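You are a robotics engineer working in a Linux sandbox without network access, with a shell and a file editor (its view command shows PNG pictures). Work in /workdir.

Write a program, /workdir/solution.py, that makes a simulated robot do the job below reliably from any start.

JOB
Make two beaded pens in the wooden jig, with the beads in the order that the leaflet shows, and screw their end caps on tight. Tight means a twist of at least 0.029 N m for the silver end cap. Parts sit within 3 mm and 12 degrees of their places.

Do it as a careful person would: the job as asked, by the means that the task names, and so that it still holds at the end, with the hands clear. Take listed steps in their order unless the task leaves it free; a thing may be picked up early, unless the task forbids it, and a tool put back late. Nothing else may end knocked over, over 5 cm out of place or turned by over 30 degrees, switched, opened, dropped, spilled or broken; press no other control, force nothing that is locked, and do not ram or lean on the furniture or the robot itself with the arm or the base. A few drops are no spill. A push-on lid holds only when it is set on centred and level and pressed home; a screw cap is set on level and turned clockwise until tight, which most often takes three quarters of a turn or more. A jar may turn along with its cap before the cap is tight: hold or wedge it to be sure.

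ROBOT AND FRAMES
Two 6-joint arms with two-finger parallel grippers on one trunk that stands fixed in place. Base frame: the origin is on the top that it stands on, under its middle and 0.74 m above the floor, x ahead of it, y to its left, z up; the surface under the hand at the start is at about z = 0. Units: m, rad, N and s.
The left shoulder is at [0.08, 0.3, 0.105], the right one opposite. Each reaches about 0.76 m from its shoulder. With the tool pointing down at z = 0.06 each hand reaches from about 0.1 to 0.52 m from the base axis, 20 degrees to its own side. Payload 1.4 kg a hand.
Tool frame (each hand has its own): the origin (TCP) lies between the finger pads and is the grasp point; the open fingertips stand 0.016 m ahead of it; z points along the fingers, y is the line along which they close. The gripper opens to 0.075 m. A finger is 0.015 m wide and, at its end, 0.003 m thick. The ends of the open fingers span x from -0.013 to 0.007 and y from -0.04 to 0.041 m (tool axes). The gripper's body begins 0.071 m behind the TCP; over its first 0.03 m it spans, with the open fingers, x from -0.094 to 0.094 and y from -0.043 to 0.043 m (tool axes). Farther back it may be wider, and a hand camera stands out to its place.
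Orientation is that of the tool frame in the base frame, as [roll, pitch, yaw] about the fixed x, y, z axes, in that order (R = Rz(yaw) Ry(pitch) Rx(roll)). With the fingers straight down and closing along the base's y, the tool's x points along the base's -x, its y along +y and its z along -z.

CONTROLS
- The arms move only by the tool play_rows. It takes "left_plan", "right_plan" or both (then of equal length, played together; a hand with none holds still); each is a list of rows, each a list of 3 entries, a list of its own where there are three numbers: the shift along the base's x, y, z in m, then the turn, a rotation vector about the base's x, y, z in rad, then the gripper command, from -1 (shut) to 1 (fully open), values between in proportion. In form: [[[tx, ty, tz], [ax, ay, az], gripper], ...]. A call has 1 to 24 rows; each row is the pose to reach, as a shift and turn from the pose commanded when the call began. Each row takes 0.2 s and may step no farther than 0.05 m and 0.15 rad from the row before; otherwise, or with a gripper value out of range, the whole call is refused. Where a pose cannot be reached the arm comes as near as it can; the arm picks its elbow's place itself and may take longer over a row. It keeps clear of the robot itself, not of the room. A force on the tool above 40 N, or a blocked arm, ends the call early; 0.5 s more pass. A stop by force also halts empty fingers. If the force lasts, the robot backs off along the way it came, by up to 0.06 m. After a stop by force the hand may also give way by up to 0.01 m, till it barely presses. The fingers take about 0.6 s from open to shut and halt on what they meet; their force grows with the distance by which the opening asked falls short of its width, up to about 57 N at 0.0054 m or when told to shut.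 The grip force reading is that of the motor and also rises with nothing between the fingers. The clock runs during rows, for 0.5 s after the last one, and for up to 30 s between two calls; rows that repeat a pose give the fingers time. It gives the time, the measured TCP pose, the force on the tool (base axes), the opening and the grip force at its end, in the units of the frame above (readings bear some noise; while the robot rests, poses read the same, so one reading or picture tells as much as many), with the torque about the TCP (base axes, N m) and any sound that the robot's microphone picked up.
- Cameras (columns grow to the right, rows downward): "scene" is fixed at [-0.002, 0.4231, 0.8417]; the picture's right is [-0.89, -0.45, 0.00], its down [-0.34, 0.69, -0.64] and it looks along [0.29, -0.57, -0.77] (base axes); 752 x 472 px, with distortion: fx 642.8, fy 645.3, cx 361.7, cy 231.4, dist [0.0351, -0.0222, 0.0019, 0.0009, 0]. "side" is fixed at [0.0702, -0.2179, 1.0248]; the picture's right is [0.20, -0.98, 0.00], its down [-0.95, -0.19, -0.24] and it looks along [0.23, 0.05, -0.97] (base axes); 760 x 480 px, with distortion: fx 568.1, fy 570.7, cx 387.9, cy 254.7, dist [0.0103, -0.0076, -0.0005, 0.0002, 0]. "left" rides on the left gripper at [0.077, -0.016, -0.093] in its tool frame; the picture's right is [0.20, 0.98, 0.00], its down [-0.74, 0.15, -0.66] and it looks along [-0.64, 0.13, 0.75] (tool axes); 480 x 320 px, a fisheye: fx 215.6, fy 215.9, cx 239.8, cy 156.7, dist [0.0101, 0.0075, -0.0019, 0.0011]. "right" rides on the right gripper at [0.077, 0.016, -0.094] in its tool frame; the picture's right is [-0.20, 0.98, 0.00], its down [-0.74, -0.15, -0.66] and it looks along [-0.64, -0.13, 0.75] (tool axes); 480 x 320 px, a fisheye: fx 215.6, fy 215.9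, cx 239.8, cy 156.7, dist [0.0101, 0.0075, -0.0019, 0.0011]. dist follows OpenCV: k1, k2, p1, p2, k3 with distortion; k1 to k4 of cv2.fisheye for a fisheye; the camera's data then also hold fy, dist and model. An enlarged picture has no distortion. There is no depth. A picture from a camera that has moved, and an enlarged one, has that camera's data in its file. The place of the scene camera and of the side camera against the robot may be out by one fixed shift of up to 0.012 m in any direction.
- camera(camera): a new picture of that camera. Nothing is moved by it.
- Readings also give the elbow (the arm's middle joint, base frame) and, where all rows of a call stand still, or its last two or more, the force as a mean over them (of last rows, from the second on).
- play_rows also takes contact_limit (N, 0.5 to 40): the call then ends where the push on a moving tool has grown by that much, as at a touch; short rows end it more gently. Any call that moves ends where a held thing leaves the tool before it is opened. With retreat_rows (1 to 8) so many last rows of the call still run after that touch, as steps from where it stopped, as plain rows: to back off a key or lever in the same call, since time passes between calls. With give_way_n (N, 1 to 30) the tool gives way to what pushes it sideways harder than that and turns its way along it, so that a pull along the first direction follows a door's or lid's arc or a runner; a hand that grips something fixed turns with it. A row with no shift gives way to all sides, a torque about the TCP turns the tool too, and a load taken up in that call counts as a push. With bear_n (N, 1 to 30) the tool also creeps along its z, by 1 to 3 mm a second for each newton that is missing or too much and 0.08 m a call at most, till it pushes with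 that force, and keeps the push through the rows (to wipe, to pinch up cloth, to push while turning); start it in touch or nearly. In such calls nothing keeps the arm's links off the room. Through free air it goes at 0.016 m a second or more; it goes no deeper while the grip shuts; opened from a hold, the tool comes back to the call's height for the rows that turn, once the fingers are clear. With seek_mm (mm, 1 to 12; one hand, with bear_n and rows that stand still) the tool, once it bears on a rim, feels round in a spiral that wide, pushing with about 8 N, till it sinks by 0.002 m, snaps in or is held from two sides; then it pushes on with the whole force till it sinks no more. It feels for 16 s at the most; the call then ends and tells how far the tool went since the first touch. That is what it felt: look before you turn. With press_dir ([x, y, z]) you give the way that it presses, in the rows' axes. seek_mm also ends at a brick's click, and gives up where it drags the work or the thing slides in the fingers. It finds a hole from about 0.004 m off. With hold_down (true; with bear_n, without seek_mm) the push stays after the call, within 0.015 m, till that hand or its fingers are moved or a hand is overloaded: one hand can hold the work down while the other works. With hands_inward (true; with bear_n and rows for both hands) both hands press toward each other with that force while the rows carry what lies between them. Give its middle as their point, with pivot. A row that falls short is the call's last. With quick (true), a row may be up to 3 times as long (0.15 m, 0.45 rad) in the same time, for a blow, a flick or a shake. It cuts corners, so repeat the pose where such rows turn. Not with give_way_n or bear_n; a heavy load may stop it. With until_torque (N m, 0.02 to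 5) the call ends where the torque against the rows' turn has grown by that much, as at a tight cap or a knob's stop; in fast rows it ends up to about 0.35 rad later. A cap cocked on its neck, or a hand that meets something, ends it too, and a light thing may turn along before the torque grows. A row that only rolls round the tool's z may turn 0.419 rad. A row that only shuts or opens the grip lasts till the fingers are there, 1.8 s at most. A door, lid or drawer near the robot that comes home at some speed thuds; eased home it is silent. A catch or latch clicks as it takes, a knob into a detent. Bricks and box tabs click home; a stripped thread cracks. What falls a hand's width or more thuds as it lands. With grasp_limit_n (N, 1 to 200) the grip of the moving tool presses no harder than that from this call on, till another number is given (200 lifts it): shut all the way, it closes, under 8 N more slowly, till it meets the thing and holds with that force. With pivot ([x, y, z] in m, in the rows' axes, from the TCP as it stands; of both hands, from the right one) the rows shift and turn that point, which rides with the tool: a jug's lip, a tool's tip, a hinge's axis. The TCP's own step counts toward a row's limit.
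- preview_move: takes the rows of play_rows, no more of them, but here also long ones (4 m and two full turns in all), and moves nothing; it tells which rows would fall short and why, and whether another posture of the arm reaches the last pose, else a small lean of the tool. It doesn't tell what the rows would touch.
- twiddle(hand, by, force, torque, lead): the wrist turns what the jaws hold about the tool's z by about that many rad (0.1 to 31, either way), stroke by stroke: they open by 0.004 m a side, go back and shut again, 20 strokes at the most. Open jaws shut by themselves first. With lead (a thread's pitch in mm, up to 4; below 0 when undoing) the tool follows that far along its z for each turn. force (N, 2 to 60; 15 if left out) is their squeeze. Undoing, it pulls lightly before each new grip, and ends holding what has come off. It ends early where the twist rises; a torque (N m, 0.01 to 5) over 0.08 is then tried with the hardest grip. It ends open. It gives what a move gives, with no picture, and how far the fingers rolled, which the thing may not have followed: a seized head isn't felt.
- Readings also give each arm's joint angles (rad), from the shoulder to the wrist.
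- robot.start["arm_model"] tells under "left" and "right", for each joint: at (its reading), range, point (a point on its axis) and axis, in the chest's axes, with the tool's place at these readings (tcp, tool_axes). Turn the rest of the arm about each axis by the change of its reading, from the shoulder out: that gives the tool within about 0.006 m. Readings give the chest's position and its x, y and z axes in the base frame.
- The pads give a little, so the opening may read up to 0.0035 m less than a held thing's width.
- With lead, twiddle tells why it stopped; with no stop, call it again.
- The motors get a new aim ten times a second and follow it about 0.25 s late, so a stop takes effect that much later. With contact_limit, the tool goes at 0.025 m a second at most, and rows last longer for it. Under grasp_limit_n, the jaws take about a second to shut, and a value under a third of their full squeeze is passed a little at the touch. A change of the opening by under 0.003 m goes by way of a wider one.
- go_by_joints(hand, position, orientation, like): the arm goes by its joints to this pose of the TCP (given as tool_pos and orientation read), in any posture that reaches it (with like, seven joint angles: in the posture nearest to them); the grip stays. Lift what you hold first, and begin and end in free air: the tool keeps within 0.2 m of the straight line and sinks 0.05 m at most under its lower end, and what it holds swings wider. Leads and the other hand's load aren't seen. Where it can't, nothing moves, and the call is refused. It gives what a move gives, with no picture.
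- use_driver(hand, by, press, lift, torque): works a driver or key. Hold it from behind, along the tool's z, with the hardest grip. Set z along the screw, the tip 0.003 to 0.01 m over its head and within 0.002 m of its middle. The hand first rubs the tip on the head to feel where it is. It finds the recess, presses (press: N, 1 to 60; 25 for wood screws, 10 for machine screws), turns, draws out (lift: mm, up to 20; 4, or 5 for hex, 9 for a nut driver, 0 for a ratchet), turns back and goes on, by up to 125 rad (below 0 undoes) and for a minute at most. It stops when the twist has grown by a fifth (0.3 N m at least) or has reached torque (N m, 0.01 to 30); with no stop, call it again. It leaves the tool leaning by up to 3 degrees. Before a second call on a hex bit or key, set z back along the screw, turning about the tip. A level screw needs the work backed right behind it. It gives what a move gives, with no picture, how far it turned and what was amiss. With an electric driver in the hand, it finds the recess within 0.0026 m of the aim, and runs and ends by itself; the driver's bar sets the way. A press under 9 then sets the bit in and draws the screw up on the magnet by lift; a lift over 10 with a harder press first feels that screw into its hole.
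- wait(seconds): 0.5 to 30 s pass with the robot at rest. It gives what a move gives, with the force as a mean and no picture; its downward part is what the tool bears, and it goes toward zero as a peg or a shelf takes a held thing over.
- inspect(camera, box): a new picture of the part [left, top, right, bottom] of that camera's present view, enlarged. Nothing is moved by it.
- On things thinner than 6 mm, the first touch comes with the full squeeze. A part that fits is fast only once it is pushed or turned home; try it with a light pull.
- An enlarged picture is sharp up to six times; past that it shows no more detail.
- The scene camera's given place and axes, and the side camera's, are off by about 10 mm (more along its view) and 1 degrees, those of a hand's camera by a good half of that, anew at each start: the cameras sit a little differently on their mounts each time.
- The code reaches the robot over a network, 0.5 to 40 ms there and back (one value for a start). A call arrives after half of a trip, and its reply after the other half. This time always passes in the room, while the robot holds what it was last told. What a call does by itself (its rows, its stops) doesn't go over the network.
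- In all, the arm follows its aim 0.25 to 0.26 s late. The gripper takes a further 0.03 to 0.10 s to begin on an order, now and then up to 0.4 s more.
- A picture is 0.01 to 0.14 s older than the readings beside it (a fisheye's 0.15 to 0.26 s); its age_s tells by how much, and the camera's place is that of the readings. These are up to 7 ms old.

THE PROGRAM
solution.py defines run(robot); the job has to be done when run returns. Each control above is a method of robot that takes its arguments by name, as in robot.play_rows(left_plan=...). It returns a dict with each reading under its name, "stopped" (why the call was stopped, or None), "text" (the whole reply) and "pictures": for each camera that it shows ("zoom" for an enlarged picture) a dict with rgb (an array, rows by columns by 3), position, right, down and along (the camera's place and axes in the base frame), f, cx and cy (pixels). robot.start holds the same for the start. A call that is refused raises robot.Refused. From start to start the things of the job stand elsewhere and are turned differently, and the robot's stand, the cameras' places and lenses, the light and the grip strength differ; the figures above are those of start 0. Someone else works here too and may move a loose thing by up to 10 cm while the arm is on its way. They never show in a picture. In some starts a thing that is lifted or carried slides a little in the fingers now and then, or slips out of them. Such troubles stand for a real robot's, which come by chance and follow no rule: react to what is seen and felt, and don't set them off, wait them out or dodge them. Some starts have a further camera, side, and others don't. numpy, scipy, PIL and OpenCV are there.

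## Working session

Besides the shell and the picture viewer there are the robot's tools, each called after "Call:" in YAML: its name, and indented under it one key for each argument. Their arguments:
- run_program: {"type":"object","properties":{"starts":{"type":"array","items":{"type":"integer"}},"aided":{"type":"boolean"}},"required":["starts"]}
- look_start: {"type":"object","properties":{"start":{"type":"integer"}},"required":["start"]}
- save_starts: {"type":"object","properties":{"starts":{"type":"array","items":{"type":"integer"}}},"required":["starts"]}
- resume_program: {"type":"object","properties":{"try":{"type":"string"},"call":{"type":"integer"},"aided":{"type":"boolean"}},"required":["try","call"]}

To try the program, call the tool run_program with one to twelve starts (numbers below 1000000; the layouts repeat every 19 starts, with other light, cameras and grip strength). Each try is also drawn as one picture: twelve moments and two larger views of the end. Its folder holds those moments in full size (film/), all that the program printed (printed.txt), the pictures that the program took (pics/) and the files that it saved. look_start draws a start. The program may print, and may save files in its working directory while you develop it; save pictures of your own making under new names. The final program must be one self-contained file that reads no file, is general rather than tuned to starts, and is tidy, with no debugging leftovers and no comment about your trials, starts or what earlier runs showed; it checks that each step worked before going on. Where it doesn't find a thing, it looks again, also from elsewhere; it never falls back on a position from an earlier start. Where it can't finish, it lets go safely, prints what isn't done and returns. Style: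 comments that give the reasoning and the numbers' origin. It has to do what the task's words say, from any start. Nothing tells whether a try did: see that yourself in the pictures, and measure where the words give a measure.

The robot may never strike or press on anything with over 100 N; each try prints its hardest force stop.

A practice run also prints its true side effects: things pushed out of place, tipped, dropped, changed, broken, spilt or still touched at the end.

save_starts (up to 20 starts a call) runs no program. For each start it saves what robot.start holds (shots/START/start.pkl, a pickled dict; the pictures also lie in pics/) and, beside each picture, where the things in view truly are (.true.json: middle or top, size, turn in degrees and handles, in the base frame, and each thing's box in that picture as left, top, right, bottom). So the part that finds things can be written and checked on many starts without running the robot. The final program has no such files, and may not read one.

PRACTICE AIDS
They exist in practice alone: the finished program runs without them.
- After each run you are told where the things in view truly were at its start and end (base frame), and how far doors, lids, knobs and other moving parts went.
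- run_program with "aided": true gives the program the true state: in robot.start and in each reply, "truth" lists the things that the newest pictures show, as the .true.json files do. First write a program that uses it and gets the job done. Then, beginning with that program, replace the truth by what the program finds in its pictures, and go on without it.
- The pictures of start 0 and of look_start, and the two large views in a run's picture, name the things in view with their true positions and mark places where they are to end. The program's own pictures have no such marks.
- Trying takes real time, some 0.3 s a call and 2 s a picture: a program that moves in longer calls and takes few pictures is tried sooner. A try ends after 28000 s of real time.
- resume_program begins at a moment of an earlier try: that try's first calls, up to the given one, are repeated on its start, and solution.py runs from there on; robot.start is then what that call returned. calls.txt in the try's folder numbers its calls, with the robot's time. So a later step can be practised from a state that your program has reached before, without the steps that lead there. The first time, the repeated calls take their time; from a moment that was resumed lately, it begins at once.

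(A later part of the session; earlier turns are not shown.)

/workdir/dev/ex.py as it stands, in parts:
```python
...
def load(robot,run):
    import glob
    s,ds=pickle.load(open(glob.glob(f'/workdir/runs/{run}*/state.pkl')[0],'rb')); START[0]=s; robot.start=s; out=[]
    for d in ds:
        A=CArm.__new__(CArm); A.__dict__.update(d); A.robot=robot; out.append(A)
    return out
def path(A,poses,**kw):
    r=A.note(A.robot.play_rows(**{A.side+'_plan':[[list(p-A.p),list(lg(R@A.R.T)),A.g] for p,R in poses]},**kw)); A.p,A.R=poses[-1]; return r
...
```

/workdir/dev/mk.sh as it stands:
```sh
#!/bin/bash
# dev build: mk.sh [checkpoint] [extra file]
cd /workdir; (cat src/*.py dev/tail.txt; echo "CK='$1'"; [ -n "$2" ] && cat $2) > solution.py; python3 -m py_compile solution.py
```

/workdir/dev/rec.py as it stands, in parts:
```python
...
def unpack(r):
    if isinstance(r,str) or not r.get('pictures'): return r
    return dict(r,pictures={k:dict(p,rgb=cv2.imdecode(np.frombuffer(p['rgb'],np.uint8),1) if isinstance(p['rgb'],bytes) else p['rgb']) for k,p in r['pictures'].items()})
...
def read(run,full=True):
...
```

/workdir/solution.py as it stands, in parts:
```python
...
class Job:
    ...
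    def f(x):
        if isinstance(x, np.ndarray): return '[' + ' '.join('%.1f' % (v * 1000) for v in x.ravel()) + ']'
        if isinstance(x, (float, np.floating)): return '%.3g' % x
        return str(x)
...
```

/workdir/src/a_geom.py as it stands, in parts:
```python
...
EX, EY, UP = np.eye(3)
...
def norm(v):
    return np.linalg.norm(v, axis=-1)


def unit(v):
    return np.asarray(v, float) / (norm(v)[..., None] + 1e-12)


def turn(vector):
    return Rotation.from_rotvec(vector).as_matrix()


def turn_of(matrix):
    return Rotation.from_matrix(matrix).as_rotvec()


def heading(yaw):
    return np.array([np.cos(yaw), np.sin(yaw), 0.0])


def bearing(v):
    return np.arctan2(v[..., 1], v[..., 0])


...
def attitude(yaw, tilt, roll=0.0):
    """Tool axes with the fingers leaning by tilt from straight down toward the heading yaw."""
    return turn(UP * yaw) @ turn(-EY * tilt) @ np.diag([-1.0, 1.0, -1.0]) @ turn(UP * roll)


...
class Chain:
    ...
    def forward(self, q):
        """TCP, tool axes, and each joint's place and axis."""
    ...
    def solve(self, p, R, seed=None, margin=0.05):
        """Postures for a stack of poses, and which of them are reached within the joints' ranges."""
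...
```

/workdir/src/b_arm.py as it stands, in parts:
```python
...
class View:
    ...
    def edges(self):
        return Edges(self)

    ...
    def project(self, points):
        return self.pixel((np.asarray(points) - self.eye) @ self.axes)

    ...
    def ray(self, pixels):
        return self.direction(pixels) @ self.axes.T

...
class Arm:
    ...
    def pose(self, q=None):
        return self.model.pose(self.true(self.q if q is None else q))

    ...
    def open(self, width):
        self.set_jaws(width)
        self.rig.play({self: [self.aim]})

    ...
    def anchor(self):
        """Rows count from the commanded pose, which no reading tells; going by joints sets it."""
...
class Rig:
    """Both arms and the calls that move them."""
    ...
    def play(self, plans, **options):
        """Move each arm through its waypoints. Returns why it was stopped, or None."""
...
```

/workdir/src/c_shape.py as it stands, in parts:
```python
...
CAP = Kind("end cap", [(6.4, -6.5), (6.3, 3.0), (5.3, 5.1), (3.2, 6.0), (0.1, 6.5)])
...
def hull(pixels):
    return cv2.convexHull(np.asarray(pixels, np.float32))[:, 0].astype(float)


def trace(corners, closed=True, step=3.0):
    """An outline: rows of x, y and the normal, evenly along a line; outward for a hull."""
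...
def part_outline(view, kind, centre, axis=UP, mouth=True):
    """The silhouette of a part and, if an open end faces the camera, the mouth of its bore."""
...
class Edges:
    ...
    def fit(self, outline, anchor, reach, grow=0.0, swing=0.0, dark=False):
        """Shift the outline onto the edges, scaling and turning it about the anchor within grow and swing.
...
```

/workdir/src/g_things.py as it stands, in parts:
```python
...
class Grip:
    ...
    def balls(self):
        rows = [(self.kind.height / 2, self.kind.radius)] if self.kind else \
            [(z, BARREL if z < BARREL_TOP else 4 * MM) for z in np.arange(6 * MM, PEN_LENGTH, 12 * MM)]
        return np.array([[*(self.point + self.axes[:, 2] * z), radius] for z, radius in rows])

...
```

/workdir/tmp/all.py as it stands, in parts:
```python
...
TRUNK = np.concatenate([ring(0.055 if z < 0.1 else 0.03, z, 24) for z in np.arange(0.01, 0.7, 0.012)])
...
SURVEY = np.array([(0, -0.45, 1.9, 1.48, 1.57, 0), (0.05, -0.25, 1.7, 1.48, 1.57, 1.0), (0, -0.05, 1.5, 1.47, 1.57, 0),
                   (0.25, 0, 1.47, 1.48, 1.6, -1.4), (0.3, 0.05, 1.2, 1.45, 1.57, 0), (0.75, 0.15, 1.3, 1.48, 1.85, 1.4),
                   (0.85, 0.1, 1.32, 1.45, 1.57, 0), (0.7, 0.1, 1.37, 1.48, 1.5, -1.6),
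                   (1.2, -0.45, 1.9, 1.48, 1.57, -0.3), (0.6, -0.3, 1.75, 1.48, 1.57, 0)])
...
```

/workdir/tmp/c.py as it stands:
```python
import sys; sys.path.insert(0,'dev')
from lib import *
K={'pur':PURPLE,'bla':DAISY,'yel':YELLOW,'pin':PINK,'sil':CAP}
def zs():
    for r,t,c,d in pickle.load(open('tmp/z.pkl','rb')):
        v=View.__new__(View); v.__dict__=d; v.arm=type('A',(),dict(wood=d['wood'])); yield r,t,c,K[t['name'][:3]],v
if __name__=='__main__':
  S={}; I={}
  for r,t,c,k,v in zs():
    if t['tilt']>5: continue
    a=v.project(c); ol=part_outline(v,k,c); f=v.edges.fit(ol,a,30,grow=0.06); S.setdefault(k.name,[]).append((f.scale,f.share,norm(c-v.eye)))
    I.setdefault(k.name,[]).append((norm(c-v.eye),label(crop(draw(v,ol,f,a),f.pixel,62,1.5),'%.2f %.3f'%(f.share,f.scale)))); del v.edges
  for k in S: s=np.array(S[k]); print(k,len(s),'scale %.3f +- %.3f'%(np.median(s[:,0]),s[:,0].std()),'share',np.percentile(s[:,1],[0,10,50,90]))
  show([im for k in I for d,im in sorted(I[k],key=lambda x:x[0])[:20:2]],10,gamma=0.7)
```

Call:
run_program:
  starts: [96,101,111]

```text
start 96: the program ran to its end; ended at 155 s after 168 calls; force stops 0; side effects: none; picture: runs/034_start96/film.png
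truly, at the start (base frame, m): pen blank middle [0.489, 0.254, 0.082], turned -104.0 degrees; purple round bead middle [0.434, 0.353, 0.008], turned -97.0 degrees; black daisy bead middle [0.271, 0.288, 0.019], turned -85.0 degrees; yellow drum bead middle [0.468, 0.317, 0.007], turned -9.0 degrees; pink round bead middle [0.615, 0.237, 0.007], turned -132.0 degrees; pen blank middle [0.469, 0.185, 0.082], turned -104.0 degrees; purple round bead middle [0.244, -0.198, 0.008], turned -17.0 degrees; black daisy bead middle [0.178, 0.019, 0.009], turned 120.0 degrees; yellow drum bead middle [0.3, 0.112, 0.007], turned -168.0 degrees; pink round bead middle [0.447, 0.119, 0.007], turned -149.0 degrees; silver end cap middle [0.34, 0.36, 0.007], turned 69.0 degrees; silver end cap middle [0.245, 0.052, 0.007], turned 180.0 degrees; pen blank rack middle [0.479, 0.22, 0.02], turned -104.0 degrees; bead board middle [0.257, 0.273, 0.008], turned -77.0 degrees; bearing cover middle [0.415, 0.45, 0.005], turned -87.0 degrees; bead board middle [0.355, -0.14, 0.008], turned -90.0 degrees
truly, at the end (base frame, m): pen blank middle [0.375, 0.02, 0.082], turned -89.0 degrees; purple round bead middle [0.434, 0.353, 0.008], turned -97.0 degrees; black daisy bead middle [0.271, 0.288, 0.019], turned -85.0 degrees; yellow drum bead middle [0.468, 0.317, 0.007], turned -9.0 degrees; pink round bead middle [0.615, 0.237, 0.007], turned -132.0 degrees; pen blank middle [0.376, 0.1, 0.082], turned -89.0 degrees; purple round bead middle [0.244, -0.198, 0.008], turned -17.0 degrees; black daisy bead middle [0.178, 0.019, 0.009], turned 120.0 degrees; yellow drum bead middle [0.3, 0.112, 0.007], turned -168.0 degrees; pink round bead middle [0.447, 0.119, 0.007], turned -149.0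 degrees; silver end cap middle [0.34, 0.36, 0.007], turned 69.0 degrees; silver end cap middle [0.245, 0.052, 0.007], turned 180.0 degrees; bead board middle [0.355, -0.14, 0.008], turned -90.0 degrees; pen blank rack middle [0.478, 0.22, 0.02], turned -104.0 degrees; bead board middle [0.257, 0.273, 0.008], turned -77.0 degrees; leaflet middle [0.585, -0.146, 0.133], turned -100.0 degrees
if 'DEV' in globals() else Job.do)(job)
    ~~~~~~~~~~~~~~~~~~~~~~~~~~~~~~~~~~~~~~~^^^^^
  File "solution.py", line 1623, in do
    step[0](*step[1])
    ~~~~~~~^^^^^^^^^^
  File "solution.py", line 1560, in thread
    grip = self.pick(part, pen)
  File "solution.py", line 1555, in pick
    raise Trouble(f"the fingers missed the {kind.name}")
<run_path>.Trouble: the fingers missed the purple bead

start 101: the program ran to its end; ended at 464 s after 467 calls; force stops 0; side effects: none; picture: runs/034_start101/film.png
truly, at the start (base frame, m): pen blank middle [0.463, 0.227, 0.082], turned -84.0 degrees; purple round bead middle [0.26, 0.033, 0.008], turned -111.0 degrees; black daisy bead middle [0.304, 0.006, 0.009], turned -84.0 degrees; yellow drum bead middle [0.601, 0.09, 0.007], turned -155.0 degrees; pink round bead middle [0.535, 0.247, 0.007], turned 40.0 degrees; pen blank middle [0.467, 0.155, 0.082], turned -84.0 degrees; purple round bead middle [0.198, -0.116, 0.008], turned 61.0 degrees; black daisy bead middle [0.229, -0.035, 0.009], turned -22.0 degrees; yellow drum bead middle [0.457, -0.199, 0.007], turned -4.0 degrees; pink round bead middle [0.155, -0.164, 0.007], turned 145.0 degrees; silver end cap middle [0.443, 0.067, 0.007], turned 48.0 degrees; silver end cap middle [0.191, -0.026, 0.007], turned -67.0 degrees; bearing cover middle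 [0.415, 0.35, 0.005], turned -87.0 degrees; bead board middle [0.355, -0.24, 0.008], turned -90.0 degrees; pen blank rack middle [0.464, 0.191, 0.02], turned -84.0 degrees; bearing cover middle [0.415, 0.41, 0.005], turned -93.0 degrees
truly, at the end (base frame, m): pen blank middle [0.375, 0.0, 0.082], turned -91.0 degrees; purple round bead middle [0.375, -0.08, 0.101], turned -119.0 degrees; black daisy bead middle [0.374, 0.0, 0.117], turned -114.0 degrees; yellow drum bead middle [0.374, 0.0, 0.133], turned -149.0 degrees; pink round bead middle [0.374, 0.0, 0.147], turned -30.0 degrees; pen blank middle [0.375, -0.08, 0.082], turned -150.0 degrees; purple round bead middle [0.375, -0.001, 0.101], turned 91.0 degrees; black daisy bead middle [0.375, -0.079, 0.117], turned -10.0 degrees; yellow drum bead middle [0.375, -0.079, 0.133], turned 27.0 degrees; pink round bead middle [0.375, -0.079, 0.147], turned 175.0 degrees; silver end cap middle [0.375, 0.0, 0.161], turned 73.0 degrees; silver end cap middle [0.375, -0.079, 0.161], turned -87.0 degrees; bead board middle [0.355, 0.16, 0.008], turned -90.0 degrees; pen blank rack middle [0.464, 0.191, 0.02], turned -84.0 degrees; bearing cover middle [0.415, 0.35, 0.005], turned -87.0 degrees; crank handle middle [0.287, 0.371, 0.009], turned -90.0 degrees

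start 111: the program ran to its end; ended at 231 s after 295 calls; force stops 0; side effects: none; picture: runs/034_start111/film.png
truly, at the start (base frame, m): pen blank middle [0.491, 0.255, 0.082], turned -93.0 degrees; purple round bead middle [0.27, 0.153, 0.008], turned -172.0 degrees; black daisy bead middle [0.442, 0.108, 0.009], turned 71.0 degrees; yellow drum bead middle [0.336, 0.29, 0.017], turned -118.0 degrees; pink round bead middle [0.62, 0.19, 0.007], turned 45.0 degrees; pen blank middle [0.484, 0.183, 0.082], turned -93.0 degrees; purple round bead middle [0.433, -0.182, 0.008], turned -79.0 degrees; black daisy bead middle [0.327, -0.335, 0.009], turned 128.0 degrees; yellow drum bead middle [0.266, -0.143, 0.007], turned 107.0 degrees; pink round bead middle [0.426, 0.008, 0.007], turned 114.0 degrees; silver end cap middle [0.297, 0.012, 0.007], turned -147.0 degrees; silver end cap middle [0.439, -0.074, 0.007], turned -91.0 degrees; bead board middle [0.373, 0.242, 0.008], turned -98.0 degrees; pen blank rack middle [0.487, 0.219, 0.02], turned -93.0 degrees; bearing cover middle [0.415, 0.4, 0.005], turned -87.0 degrees; bead board middle [0.355, -0.19, 0.008], turned -90.0 degrees
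truly, at the end (base frame, m): pen blank middle [0.375, 0.05, 0.082], turned -90.0 degrees; purple round bead middle [0.27, 0.153, 0.008], turned -172.0 degrees; black daisy bead middle [0.442, 0.108, 0.009], turned 71.0 degrees; yellow drum bead middle [0.336, 0.29, 0.017], turned -118.0 degrees; pink round bead middle [0.62, 0.19, 0.007], turned 45.0 degrees; pen blank middle [0.375, -0.03, 0.082], turned -150.0 degrees; purple round bead middle [0.471, -0.271, 0.008], turned -80.0 degrees; black daisy bead middle [0.327, -0.335, 0.009], turned 128.0 degrees; yellow drum bead middle [0.266, -0.143, 0.007], turned 107.0 degrees; pink round bead middle [0.426, 0.008, 0.007], turned 114.0 degrees; silver end cap middle [0.297, 0.012, 0.007], turned -147.0 degrees; silver end cap middle [0.439, -0.074, 0.007], turned -91.0 degrees; bead board middle [0.355, -0.19, 0.008], turned -90.0 degrees; leaflet middle [0.592, -0.116, 0.133], turned -89.0 degrees; bead board middle [0.373, 0.242, 0.008], turned -98.0 degrees; pen blank rack middle [0.487, 0.219, 0.02], turned -93.0 degrees
globals() else Job.do)(job)
    ~~~~~~~~~~~~~~~~~~~~~~~~~~~~~~~~~~~~~~~^^^^^
  File "solution.py", line 1623, in do
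    step[0](*step[1])
    ~~~~~~~^^^^^^^^^^
  File "solution.py", line 1560, in thread
    grip = self.pick(part, pen)
  File "solution.py", line 1539, in pick
    raise Trouble(f"the {kind.name} is not where it was seen")
<run_path>.Trouble: the purple bead is not where it was seen
```

```bash
cd /workdir; wc -l solution.py; for s in 96 111; do grep -v '^ ' runs/034_start$s/log.txt | cut -d' ' -f2- | cut -c1-100; done; grep -E 'STEP|seen|down|width|dip|on |seated|pushed' runs/034_start101/log.txt | cut -d' ' -f2- | tr '\n' ';' | sed 's/STEP/\n/g'
```

```text
1688 solution.py
f0 STEP first_survey
f6 STEP seat_blank 0
f7 blank 0.887 [-1.5 0.1 2.1]
f7 width 0.0098
f9 pen 0.899 0.807 [0.8 1.7 20.4] [19.7 -13.4 999.7] [373.7 20.9 44.5]
f11 pen 0.932 0.712 [-0.4 0.2 10.0] [13.1 -8.9 999.9] [374.1 20.7 44.3]
f13 pen 0.924 0.786 [0.1 0.2 2.6] [-1.3 -4.6 1000.0] [373.8 20.8 44.3]
f15 pen 0.914 0.844 [0.9 -0.2 1.8] [-0.4 -5.0 1000.0] [373.5 20.9 44.6]
f17 pen 0.923 0.848 [0.8 -0.5 2.3] [-1.9 -2.1 1000.0] [373.5 20.8 44.3]
f17 dip [0.0 0.4 -3.9] [-0.1 0.1 0.1]
f17 pushed [-0.1 0.5 -0.2] [0.2 0.1 2.5]
f19 seated 0.903 [-1.3 0.3 -2.0]
f19 STEP seat_blank 1
f20 blank 0.914 [-0.6 -0.6 1.6]
f20 width 0.0099
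f22 pen 0.898 0.823 [0.4 1.2 20.7] [-3.0 -7.9 1000.0] [374.1 101.1 44.8]
f24 pen 0.94 0.862 [0.0 0.1 12.9] [-1.9 2.3 1000.0] [374.2 100.8 44.8]
f26 pen 0.914 0 [0.5 -0.3 1.7] [4.1 -3.3 1000.0] [374.1 100.9 44.7]
f26 dip [0.3 -0.2 0.2] [-4.3 2.5 2.6]
f28 pen 0.918 0.801 [1.0 -0.7 2.2] [4.8 -1.9 1000.0] [373.8 101.2 44.9]
f30 pen 0.905 0.792 [0.6 -0.4 1.9] [6.8 -3.4 1000.0] [373.9 101.1 44.9]
f30 dip [-0.3 0.4 -5.7] [-2.7 0.7 -1.2]
f30 pushed [-0.4 0.5 1.2] [-0.8 -0.3 0.9]
f32 seated 0.925 [1.2 -0.6 -2.9]
f32 STEP thread purple bead
f32 pick [242.3 -199.4 7.4] right 0.931 0.698 0.55
f33 seen 0.821 True [-0.7 -1.9 2.7] [1.6 -0.2 0.0]
f33 down [8.5 4.0 31.4]
f33 width 0.0002
f33 Traceback (most recent call last):
the fingers missed the purple bead

f33 END
f0 STEP first_survey
f6 STEP seat_blank 0
f7 blank 0.867 [2.6 0.4 0.1]
f7 width 0.0103
f9 pen 0.871 0.754 [-1.1 2.8 23.7] [-11.9 13.3 999.8] [372.1 -29.8 43.7]
f11 pen 0.952 0.925 [-0.0 0.6 11.7] [9.6 -1.6 1000.0] [372.3 -30.3 43.6]
f13 pen 0.899 0.776 [1.0 0.2 1.5] [-0.1 4.2 1000.0] [372.5 -31.0 43.7]
f15 pen 0.936 0.827 [0.4 0.6 2.4] [0.2 11.8 999.9] [372.8 -31.7 43.6]
f17 pen 0.942 0.826 [-0.1 -0.4 2.7] [-1.1 15.0 999.9] [373.0 -31.1 43.4]
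f17 dip [-0.3 -0.6 -0.1] [-2.3 2.4 1.4]
f19 pen 0.938 0 [0.2 1.1 1.3] [7.7 7.5 999.9] [373.2 -32.1 43.6]
f21 pen 0.934 0.805 [-0.5 0.6 1.6] [9.8 10.2 999.9] [373.3 -32.2 43.4]
f23 pen 0.938 0 [0.2 -0.2 1.9] [6.9 13.1 999.9] [373.3 -32.1 43.4]
f23 dip [0.0 -0.2 -0.1] [-2.1 2.8 3.5]
f25 pen 0.93 0 [0.2 -0.8 1.1] [8.2 9.7 999.9] [373.2 -31.4 43.5]
f27 pen 0.938 0 [0.3 -0.3 2.0] [8.6 9.6 999.9] [373.1 -31.3 43.4]
f27 dip [0.3 -0.4 -0.4] [-1.0 2.1 4.5]
f29 pen 0.943 0.782 [0.7 -0.8 3.5] [8.3 8.7 999.9] [373.3 -31.6 43.6]
f31 pen 0.932 0 [0.3 0.0 0.6] [17.7 2.5 999.8] [373.3 -31.6 43.6]
f31 dip [-0.0 -0.1 -0.5] [-1.6 1.5 3.4]
f33 pen 0.93 0 [0.7 -0.6 1.5] [15.8 6.8 999.9] [373.2 -31.4 43.5]
f35 pen 0.941 0.815 [-0.3 -0.5 4.0] [14.6 9.1 999.9] [373.5 -31.2 43.4]
f37 pen 0.942 0.777 [0.9 -0.5 1.7] [14.5 6.1 999.9] [373.2 -31.3 43.4]
f37 dip [-0.0 0.6 -6.0] [-1.4 0.5 0.3]
f37 pushed [0.0 0.7 0.9] [-0.3 -0.7 0.2]
f39 seated 0.902 [-0.6 1.0 -2.1]
f39 STEP seat_blank 1
f40 blank 0.868 [-0.8 -2.8 1.9]
f40 width 0.0103
f42 pen 0.852 0.762 [-1.7 0.2 20.0] [3.8 1.0 1000.0] [372.8 49.3 43.6]
f44 pen 0.876 0.856 [0.0 0.6 10.0] [-1.2 -11.5 999.9] [373.0 49.2 43.6]
f46 pen 0.901 0 [0.3 0.5 1.3] [9.3 2.4 1000.0] [373.1 49.0 43.7]
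f48 pen 0.822 0.758 [1.1 -1.0 3.2] [5.5 6.9 1000.0] [372.5 49.1 43.7]
f50 pen 0.891 0 [-0.0 -0.0 2.0] [9.9 2.7 999.9] [372.4 49.7 43.9]
f50 dip [-0.1 -0.1 -0.4] [-1.5 1.8 2.4]
f52 pen 0.897 0 [-0.0 -0.2 1.8] [12.9 0.2 999.9] [372.4 49.7 43.9]
f52 dip [-0.6 -0.7 -0.4] [-2.2 3.1 4.2]
f54 pen 0.829 0 [0.8 -0.7 1.7] [11.4 -3.5 999.9] [372.5 49.3 43.9]
f56 pen 0.894 0.876 [0.9 1.6 2.6] [17.6 2.7 999.8] [373.0 48.2 43.7]
f58 pen 0.916 0.71 [-0.7 -0.9 3.8] [20.9 14.1 999.7] [373.1 48.8 43.5]
f58 dip [-1.0 -0.4 -0.3] [-1.2 1.1 2.8]
f60 pen 0.899 0 [-0.1 -0.1 2.0] [24.0 14.9 999.6] [373.1 49.0 43.4]
f60 dip [-0.2 -0.2 0.1] [-1.0 0.6 1.2]
f62 pen 0.899 0 [-0.1 -0.1 2.0] [23.2 15.1 999.6] [373.1 49.1 43.6]
f62 dip [-1.1 0.5 -3.8] [-1.4 1.6 0.2]
f62 pushed [-0.7 0.5 3.2] [-1.2 -0.2 1.6]
f64 seated 0.842 [0.6 0.5 -2.9]
f64 STEP thread purple bead
f64 pick [430.5 -182.4 7.4] right 0.909 0.349 0.55
f65 seen 0.155 False [7.1 9.0 10.3] [27.2 14.5 0.0]
f65 Traceback (most recent call last):
the purple bead is not where it was seen

f65 END
f0 
 first_survey;f6 
 seat_blank 0;f7 width 0.01;f13 dip [-0.6 0.4 -4.9] [-1.9 2.6 -1.1];f13 pushed [0.0 0.1 1.0] [-0.6 -1.1 1.4];f15 seated 0.752 [-0.8 0.5 -1.2];f15 
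 seat_blank 1;f16 width 0.0099;f26 dip [-0.1 0.2 -4.6] [-0.4 0.7 0.2];f26 pushed [0.4 -0.0 -0.0] [0.4 0.2 2.3];f28 seated 0.903 [0.3 -0.7 -3.5];f28 
 thread purple bead;f29 seen 0.715 True [1.0 0.2 1.3] [2.6 -1.1 0.0];f29 down [0.7 -0.8 1.1];f29 width 0.0167;f33 dip [1.3 -1.1 -3.4] [-0.8 0.8 0.6];f36 on 0.817 [-0.2 0.9] True;f36 
 thread purple bead;f37 seen 0.695 True [-0.3 -0.5 2.1] [1.5 -3.5 0.0];f37 down [0.7 -1.2 1.1];f37 width 0.0175;f41 dip [0.1 -0.1 -4.6] [0.2 -0.8 0.3];f44 on 0.761 [0.2 1.3] True;f44 
 thread daisy bead;f45 seen 0.688 True [-0.8 -2.7 -0.1] [-0.9 -2.6 0.0];f45 down [0.2 -0.7 2.0];f45 width 0.0205;f51 dip [0.4 -0.2 -7.0] [-2.3 3.0 -2.4];f54 on 0.79 [-0.4 1.4] True;f54 
 thread daisy bead;f55 seen 0.651 True [-0.6 0.5 0.4] [0.0 0.5 0.0];f55 down [0.2 -0.6 1.9];f55 width 0.0199;f59 dip [0.6 -1.4 -5.0] [-1.6 2.4 -0.3];f62 on 0.734 [1.4 1.5] True;f62 
 thread yellow bead;f63 seen 0.708 True [2.7 -1.4 3.6] [8.5 -1.2 0.0];f63 down [1.2 0.5 2.8];f63 width 0.0143;f67 dip [-0.1 0.2 -5.9] [-1.6 -1.0 -1.4];f70 on 0.834 [-1.0 -0.7] True;f70 
 thread yellow bead;f71 seen 0.783 True [1.2 -0.0 4.0] [6.8 -6.4 0.0];f71 down [1.3 -0.2 2.9];f71 width 0.0147;f75 dip [0.6 -0.4 -5.5] [-2.1 1.3 0.1];f78 on 0.853 [0.6 1.2] True;f78 
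 thread pink bead;f79 seen 0.781 True [-1.0 -2.5 2.3] [0.4 -6.1 0.0];f79 down [-0.5 -1.7 1.5];f79 width 0.0154;f83 dip [0.7 -0.9 -4.6] [-0.1 -0.9 0.7];f86 on 0.667 [-1.6 2.0] True;f86 
 thread pink bead;f87 seen 0.755 True [0.0 -0.2 4.0] [4.7 2.7 0.0];f87 down [2.0 0.0 2.0];f87 width 0.0147;f93 dip [0.5 -0.4 -5.7] [-0.3 0.6 0.7];f96 on 0.686 [-0.1 0.6] True;f96 
 thread end cap;f97 seen 0.667 True [1.9 0.1 -0.5] [1.5 -0.5 0.0];f97 down [-0.2 -0.3 1.8];f97 width 0.0122;f101 dip [0.9 0.7 -3.1] [-0.5 -0.5 1.0];f104 on 0.804 [-0.1 2.8] True;f104 
 thread end cap;f105 seen 0.738 True [-2.7 -3.5 6.9] [6.7 -3.5 0.0];f105 down [0.6 -0.2 2.8];f105 width 0.0121;f109 dip [0.1 0.4 -3.0] [-1.6 -0.6 1.0];f112 on 0.78 [-0.3 2.7] True;
```

```bash
cd /workdir; cat > dev/calls.py <<'E'
"""calls.py RUN a b : what the calls reported"""
import sys; sys.path.insert(0,'/workdir/dev')
from rec import *
log=read(sys.argv[1],False)[1:]
for n in range(int(sys.argv[2]),min(len(log),int(sys.argv[3]))):
    nm,k,r=log[n]
    if isinstance(r,str): print(n,nm,'REFUSED',r); continue
    if nm in('inspect','camera','wait'): continue
    s='left' if 'left_plan' in k or k.get('hand')=='left' else 'right'; pl=k.get(s+'_plan',[[[0,0,0],0,0]])
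    print(n,s[0],len(pl),(np.array(pl[-1][0])*1000).round(1),r[s+'_tool_pos'],r[s+'_joint angles'],r[s+'_contact_force'],r[s+'_gripper_width'],[l[:230] for l in r['text'].split('\n') if not l.startswith(('left','right','chest','time'))])
E
python3 dev/calls.py 034_start96 157 168
```

```text
157 r 10 [-162.1 -164.3  -15. ] [0.2399, -0.1885, 0.088] [0.449, -0.642, 0.0, 2.473, 0.726, 1.37, -0.253] [2.3, 0.5, 1.2] 0.032 []
158 r 4 [ -0.7   1.8 -32. ] [0.2421, -0.1862, 0.0774] [0.457, -0.63, 0.0, 2.513, 0.668, 1.37, -0.264] [0.5, -0.4, 0.2] 0.032 []
161 r 4 [  1.   -2.7 -16.2] [0.2445, -0.1875, 0.069] [0.445, -0.607, 0.0, 2.534, 0.639, 1.365, -0.283] [1.2, -0.6, -0.4] 0.032 []
162 r 1 [-2.1  2.   1.6] [0.2429, -0.1877, 0.0678] [0.454, -0.604, 0.0, 2.532, 0.649, 1.36, -0.339] [-0.4, -1.0, -0.4] 0.032 []
163 r 1 [ 0.2 -0.  -0.3] [0.2433, -0.1876, 0.067] [0.461, -0.593, 0.0, 2.527, 0.653, 1.356, -0.391] [-0.5, -1.1, -0.5] 0.032 []
164 r 1 [ 0.2  0.1 -0.3] [0.2436, -0.1876, 0.067] [0.466, -0.592, 0.0, 2.527, 0.656, 1.353, -0.438] [-0.7, -0.6, -1.7] 0.032 []
165 r 8 [  2.4  -2.  -14.1] [0.245, -0.1876, 0.0561] [0.445, -0.606, 0.0, 2.59, 0.571, 1.368, -0.278] [0.8, 0.1, 0.9] 0.032 []
166 r 1 [0. 0. 0.] [0.2451, -0.1878, 0.0553] [0.443, -0.607, 0.0, 2.594, 0.565, 1.368, -0.276] [-0.8, 0.3, 0.6] 0.0002 []
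167 r 6 [ 7.8  4.8 84.5] [0.2542, -0.184, 0.1365] [0.44, -0.56, 0.0, 2.246, 0.883, 1.347, -0.344] [-0.8, -0.3, -1.7] 0.0002 []
```

```bash
cd /workdir; cat > tmp/t2.py <<'E'
def DEV(job):
    rig=job.rig; rng=np.random.default_rng(1); out=[]
    rig.play({arm: [np.r_[arm.q[0], SURVEY[2, 1:]]] for arm in rig.arms})
    for a in rig.arms: a.anchor()
    a=rig.arms[1]; p0,R0=a.chain.pose(a.aim)
    while len(out)<330:
        if len(out)<220: p=a.chain.base+heading(rng.uniform(-0.8,1.5))*rng.uniform(0.1,0.27); yaw=bearing(p-a.chain.base)+rng.uniform(-2,2)
        else: p=heading(rng.uniform(-1.6,0.6))*rng.uniform(0.07,0.2); yaw=bearing(p-a.chain.base)+rng.uniform(-2,2)
        p[2]=rng.uniform(0.015,0.12); R=attitude(yaw,rng.uniform(-0.6,0.7)); q,ok=a.chain.solve(p,R)
        if not ok[0]: continue
        ps,Rs=a.chain.pose(np.linspace(a.aim,q[0],4)[1:])
        try: r=rig.robot.preview_move(right_plan=[[(pp-p0).tolist(),turn_of(RR@R0.T).tolist(),-0.2] for pp,RR in zip(ps,Rs)])['text']
        except rig.robot.Refused as e: r='REF '+str(e)
        out.append((q[0],r))
    pickle.dump(out,open('probe.pkl','wb'))
E
dev/mk.sh '' tmp/t2.py
```

```text
(no output)
```

Call:
run_program:
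  starts: [96]

```text
start 96: the program ran to its end; ended at 12 s after 333 calls; force stops 0; side effects: none; picture: runs/035_start96/film.png
truly, at the start (base frame, m): pen blank middle [0.489, 0.254, 0.082], turned -104.0 degrees; purple round bead middle [0.434, 0.353, 0.008], turned -97.0 degrees; black daisy bead middle [0.271, 0.288, 0.019], turned -85.0 degrees; yellow drum bead middle [0.468, 0.317, 0.007], turned -9.0 degrees; pink round bead middle [0.615, 0.237, 0.007], turned -132.0 degrees; pen blank middle [0.469, 0.185, 0.082], turned -104.0 degrees; purple round bead middle [0.244, -0.198, 0.008], turned -17.0 degrees; black daisy bead middle [0.178, 0.019, 0.009], turned 120.0 degrees; yellow drum bead middle [0.3, 0.112, 0.007], turned -168.0 degrees; pink round bead middle [0.447, 0.119, 0.007], turned -149.0 degrees; silver end cap middle [0.34, 0.36, 0.007], turned 69.0 degrees; silver end cap middle [0.245, 0.052, 0.007], turned 180.0 degrees; pen blank rack middle [0.479, 0.22, 0.02], turned -104.0 degrees; bead board middle [0.257, 0.273, 0.008], turned -77.0 degrees; bearing cover middle [0.415, 0.45, 0.005], turned -87.0 degrees; bead board middle [0.355, -0.14, 0.008], turned -90.0 degrees
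truly, at the end (base frame, m): pen blank middle [0.489, 0.254, 0.082], turned -104.0 degrees; purple round bead middle [0.434, 0.353, 0.008], turned -97.0 degrees; black daisy bead middle [0.271, 0.288, 0.019], turned -85.0 degrees; yellow drum bead middle [0.468, 0.317, 0.007], turned -9.0 degrees; pink round bead middle [0.615, 0.237, 0.007], turned -132.0 degrees; pen blank middle [0.469, 0.185, 0.082], turned -104.0 degrees; purple round bead middle [0.244, -0.198, 0.008], turned -17.0 degrees; black daisy bead middle [0.178, 0.019, 0.009], turned 120.0 degrees; yellow drum bead middle [0.3, 0.112, 0.007], turned -168.0 degrees; pink round bead middle [0.447, 0.119, 0.007], turned -149.0 degrees; silver end cap middle [0.34, 0.36, 0.007], turned 69.0 degrees; silver end cap middle [0.245, 0.052, 0.007], turned 180.0 degrees; bead board middle [0.257, 0.273, 0.008], turned -77.0 degrees; bead board middle [0.355, -0.14, 0.008], turned -90.0 degrees; pen blank rack middle [0.479, 0.22, 0.02], turned -104.0 degrees; crank handle middle [0.287, 0.471, 0.009], turned -90.0 degrees
```

```bash
cd /workdir; cat runs/035_start96/log.txt; python3 - <<'E'
import pickle,re,collections
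o=pickle.load(open('runs/035_start96/probe.pkl','rb'))
c=collections.Counter(re.sub(r'-?[\d.]+','#',t) for q,t in o)
for t,n in c.most_common(6): print(n,t[:420])
print([t for q,t in o if 'short' in t][3][:500])
E
```

```text
333/2s f0 END
256 every row is in reach
56 right hand would fall short: row # (row #: the arm would meet the robot's body; short by # m and # rad; no clear posture reaches the last pose from here; it does with the tool turned by [#, #, #] rad about the base axes)
12 right hand would fall short: row # (row #: the arm would meet the robot's body; short by # m and # rad; no clear posture reaches the last pose from here)
4 right hand would fall short: row # (row #: joint # at its end (# is at the shoulder); short by # m and # rad; another posture of the arm reaches the last pose)
1 right hand would fall short: row # (row #: joint # at its end (# is at the shoulder); short by # m and # rad; no clear posture reaches the last pose from here; it does with the tool turned by [#, #, #] rad about the base axes)
1 right hand would fall short: row # (row #: the arm would meet the robot's body; short by # m and # rad; another posture of the arm reaches the last pose)
right hand would fall short: row 3 (row 3: the arm would meet the robot's body; short by 0.014 m and 0.052 rad; no clear posture reaches the last pose from here; it does with the tool turned by [-0.105, 0.244, 0.0] rad about the base axes)
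```

```bash
cd /workdir; cat > tmp/h.py <<'E'
import sys; sys.path.insert(0,'dev')
from lib import *
o=pickle.load(open('runs/035_start96/probe.pkl','rb')); st=read('035_start96',False)[0]; rig=Rig(type('R',(),{'start':unpack(st)})); a=rig.arms[1]
q=np.array([x[0] for x in o]); bad=np.array(['body' in x[1] for x in o]); C,r=balls(a,q,0.03); _,_,pl,_=a.chain.forward(q)
def seg(C,A,B):
    d=B-A; t=np.clip(((C-A[:,None])*d[:,None]).sum(-1)/(d*d).sum(-1)[:,None],0,1); return norm(C-A[:,None]-t[...,None]*d[:,None])
n=31; base=np.tile(a.chain.base,(len(q),1))
g1=(seg(C[:,:n],base,base+UP*0.07)-r[:n]).min(1); g2=(seg(C[:,:n],pl[:,1],pl[:,2])-r[:n]).min(1); g3=(cKDTree(TRUNK).query(C)[0]-r).min(1); g4=(seg(C[:,:n],pl[:,2],pl[:,3]*0.7+pl[:,2]*0.3)-r[:n]).min(1)
G=np.c_[g1,g2,g3]*1000
m=g3>0.05
print('own'); 
for i in np.argsort(np.minimum(G[:,0],G[:,1]))[:150]:
    if m[i] and min(G[i,:2])>35: print('%s%d/%d'%('X' if bad[i] else '.',*G[i,:2]),end=' ')
print('\ntrunk')
for i in np.argsort(g3):
    if min(G[i,:2])>80 and -15<G[i,2] and(G[i,2]<40 or bad[i]): print('%s%d'%('X' if bad[i] else '.',G[i,2]),end=' ')
q=np.array([[0.457,-0.63,2.513,0.668,1.37,-0.264],[0.443,-0.607,2.594,0.565,1.368,-0.276],[0.449,-0.642,2.473,0.726,1.37,-0.253]]); C,r=balls(a,q,0.03); _,_,pl,_=a.chain.forward(q)
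print('\n',(seg(C[:,:n],base[:3],base[:3]+UP*0.07)-r[:n]).min(1)*1000,(seg(C[:,:n],pl[:,1],pl[:,2])-r[:n]).min(1)*1000)
E
python3 tmp/h.py
```

```text
own
X69/35 .95/39 X49/39 X60/40 X76/40 .95/41 .72/42 X68/45 .91/45 X62/45 X66/47 X84/47 .105/49 .74/49 .105/50 X83/50 .94/50 X83/50 .95/50 X87/51 .131/51 .87/51 X52/55 X89/52 .89/53 .88/55 .90/58 .106/58 X84/59 .78/59 .92/59 .90/61 .108/61 .92/61 .85/61 .92/63 .86/63 .95/65 .89/65 .98/67 .98/67 .116/68 .106/69 X97/69 .117/70 .89/70 .94/70 .144/70 .118/71 .139/72 .93/72 .138/72 .127/74 .105/74 .124/74 .126/75 .96/75 .101/75 .128/76 X101/76 X96/78 .124/78 .113/80 .118/81 .100/81 .159/81 .121/82 .103/83 .112/84 .186/85 .125/87 .116/87 .159/87 .109/88 .98/88 .116/89 .118/90 .111/90 .124/92 .113/93 .118/93 .114/94 .115/95 .152/96 .132/96 .120/97 .122/97 .147/99 .134/100 .126/100 .129/100 .125/101 .130/102 .129/102 .184/103 .119/104 .126/104 .136/105 .151/105 .126/105 .121/105 .135/107 
trunk
.-13 X-13 .-12 X-12 .-10 .-10 X-10 X-9 X-9 X-7 .-6 .-3 .-3 .-3 .-2 .-1 .2 .4 .4 .5 .7 .7 X8 .9 .9 .9 .12 .12 .12 .13 .14 .14 .17 .17 .18 .18 .18 .19 .20 .20 .23 .23 .24 .25 .26 .26 .27 .27 .27 .29 .30 .31 .33 .36 .37 .37 .38 .39 X41 
 [78.46 73.71 80.53] [50.39 54.02 48.77]
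```

```bash
cd /workdir; cat >> tmp/h.py <<'E'
q=np.array([x[0] for x in o]); C,r=balls(a,q,0.03); res=[]
ok=g3>0.012
for dx,L,z0,z1 in itertools.product((-0.02,0,0.02),(0,0.03,0.06,0.09),(0,0.03),(0.03,0.06,0.09,0.12)):
    d=np.abs(C[:,:n]-(a.chain.base+[dx,0,(z0+z1)/2]))-[0,L,(z1-z0)/2]; g=(norm(np.maximum(d,0))-r[:n]).min(1)
    for t in np.arange(0.03,0.12,0.004): res.append((int(((g<t)!=bad)[ok].sum()),int((bad&(g>t))[ok].sum()),dx,L,z0,z1,round(t,3)))
for x in sorted(res)[:5]: print(x)
print(sorted([x for x in res if x[1]<=1])[:3])
E
python3 tmp/h.py | tail -6
```

```text
(11, 8, 0.02, 0.03, 0, 0.09, np.float64(0.05))
(11, 8, 0.02, 0.03, 0.03, 0.09, np.float64(0.05))
(11, 11, 0.02, 0.03, 0, 0.12, np.float64(0.034))
(11, 11, 0.02, 0.03, 0.03, 0.12, np.float64(0.034))
(13, 3, -0.02, 0, 0, 0.06, np.float64(0.106))
[(18, 1, -0.02, 0, 0, 0.06, np.float64(0.11)), (18, 1, -0.02, 0, 0.03, 0.06, np.float64(0.11)), (19, 0, 0, 0.03, 0, 0.06, np.float64(0.086))]
```

```bash
cd /workdir; cat > tmp/i.py <<'E'
import sys; sys.path.insert(0,'tmp')
from c import *
def lies(kind):
    leans=(55,90,105,180) if kind is CAP else (50,70,90)
    return [UP]+[turn(heading(yaw)*np.radians(lean))@UP for lean in leans for yaw in np.arange(1 if lean==180 else 24)*np.pi/12]
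def tell(v,k,c):
    a=v.project(c); f=v.edges.fit(trace(hull(v.project(c+k.body))),a,30,grow=0.06); c=v.eye+v.ray(f.pixel)*norm(c-v.eye); out=[]
    for ax in lies(k):
        ol=part_outline(v,k,c,ax); f=v.edges.fit(ol,v.project(c),8,grow=0.03); out.append((f.share,len(ol)*(f.share-0.3),ax))
    return out
S={}; t0=time.time(); n=0
for r,t,c,k,v in zs():
    d=norm(c-v.eye)
    if t['tilt']<5 and (d>0.3 or len(S.get(k.name,[]))>14): continue
    o=tell(v,k,c); n+=1; del v.edges
    sc=np.array([x[1] for x in o]); b=sc[1:].argmax()+1; ax=o[b][2]
    if t['tilt']>5: print(r[4:],k.name,t['tilt'],t['yaw'],'d%.2f el%d'%(d,np.degrees(np.arcsin(unit(v.eye-c)[2]))),'up %.2f best %.2f ratio %.2f'%(o[0][0],o[b][0],sc[0]/sc[b]),np.degrees([np.arccos(ax[2]),bearing(ax)]).round())
    else: S.setdefault(k.name,[]).append(sc[0]/sc[b])
for k in S: print(k,np.sort(S[k]))
print((time.time()-t0)/n)
E
python3 tmp/i.py
```

```text
start97 end cap 107 -5.0 d0.38 el46 up 0.54 best 0.79 ratio 0.50 [ 90. 105.]
start97 end cap 107 -5.0 d0.38 el46 up 0.53 best 0.75 ratio 0.51 [ 90. 105.]
start97 end cap 107 -5.0 d0.36 el48 up 0.50 best 0.80 ratio 0.39 [ 90. 105.]
start97 end cap 107 -5.0 d0.38 el54 up 0.56 best 0.63 ratio 0.84 [  55. -120.]
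start97 end cap 107 -5.0 d0.38 el54 up 0.53 best 0.56 ratio 0.74 [105.  90.]
start97 end cap 107 -5.0 d0.43 el43 up 0.70 best 0.75 ratio 0.90 [ 55. -90.]
start97 end cap 107 -5.0 d0.40 el44 up 0.39 best 0.59 ratio 0.31 [55. 90.]
start102 pink bead 54 93.0 d0.36 el45 up 0.59 best 0.82 ratio 0.69 [50. 60.]
start102 pink bead 54 93.0 d0.34 el55 up 0.73 best 0.82 ratio 0.84 [70. 60.]
start102 pink bead 54 93.0 d0.41 el44 up 0.66 best 0.76 ratio 0.75 [50. 60.]
start102 pink bead 54 93.0 d0.43 el37 up 0.71 best 0.88 ratio 0.86 [ 50. -75.]
start105 daisy bead 102 -43.0 d0.35 el48 up 0.74 best 0.74 ratio 1.03 [ 70. -75.]
start105 daisy bead 102 -43.0 d0.35 el56 up 0.65 best 0.77 ratio 0.76 [ 90. -60.]
start108 end cap 90 -87.0 d0.36 el43 up 0.68 best 0.70 ratio 0.94 [  90. -165.]
start108 end cap 90 -87.0 d0.37 el50 up 0.53 best 0.68 ratio 0.61 [ 90. 180.]
start108 end cap 90 -87.0 d0.32 el58 up 0.54 best 0.74 ratio 0.52 [105. 180.]
start108 end cap 90 -87.0 d0.32 el58 up 0.44 best 0.73 ratio 0.32 [105. 180.]
start110 end cap 90 166.0 d0.40 el40 up 0.41 best 0.52 ratio 0.40 [90. -0.]
start110 end cap 90 166.0 d0.35 el53 up 0.50 best 0.66 ratio 0.53 [  55. -120.]
start110 end cap 90 166.0 d0.53 el36 up 0.62 best 0.70 ratio 0.64 [ 90. -90.]
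start110 end cap 90 166.0 d0.53 el36 up 0.75 best 0.69 ratio 0.93 [180. -90.]
start110 end cap 90 166.0 d0.35 el55 up 0.45 best 0.60 ratio 0.39 [90. 75.]
daisy bead [0.93 1.06 1.06 1.11 1.14 1.16 1.19]
purple bead [1.14 1.21 1.22 1.22 1.23 1.23 1.27]
pink bead [0.95 1.22 1.3 ]
end cap [0.83 0.92 1.04 1.12]
yellow bead [1.31 1.41 1.42 1.57 1.59 1.61 1.75]
0.1881221914291382
```

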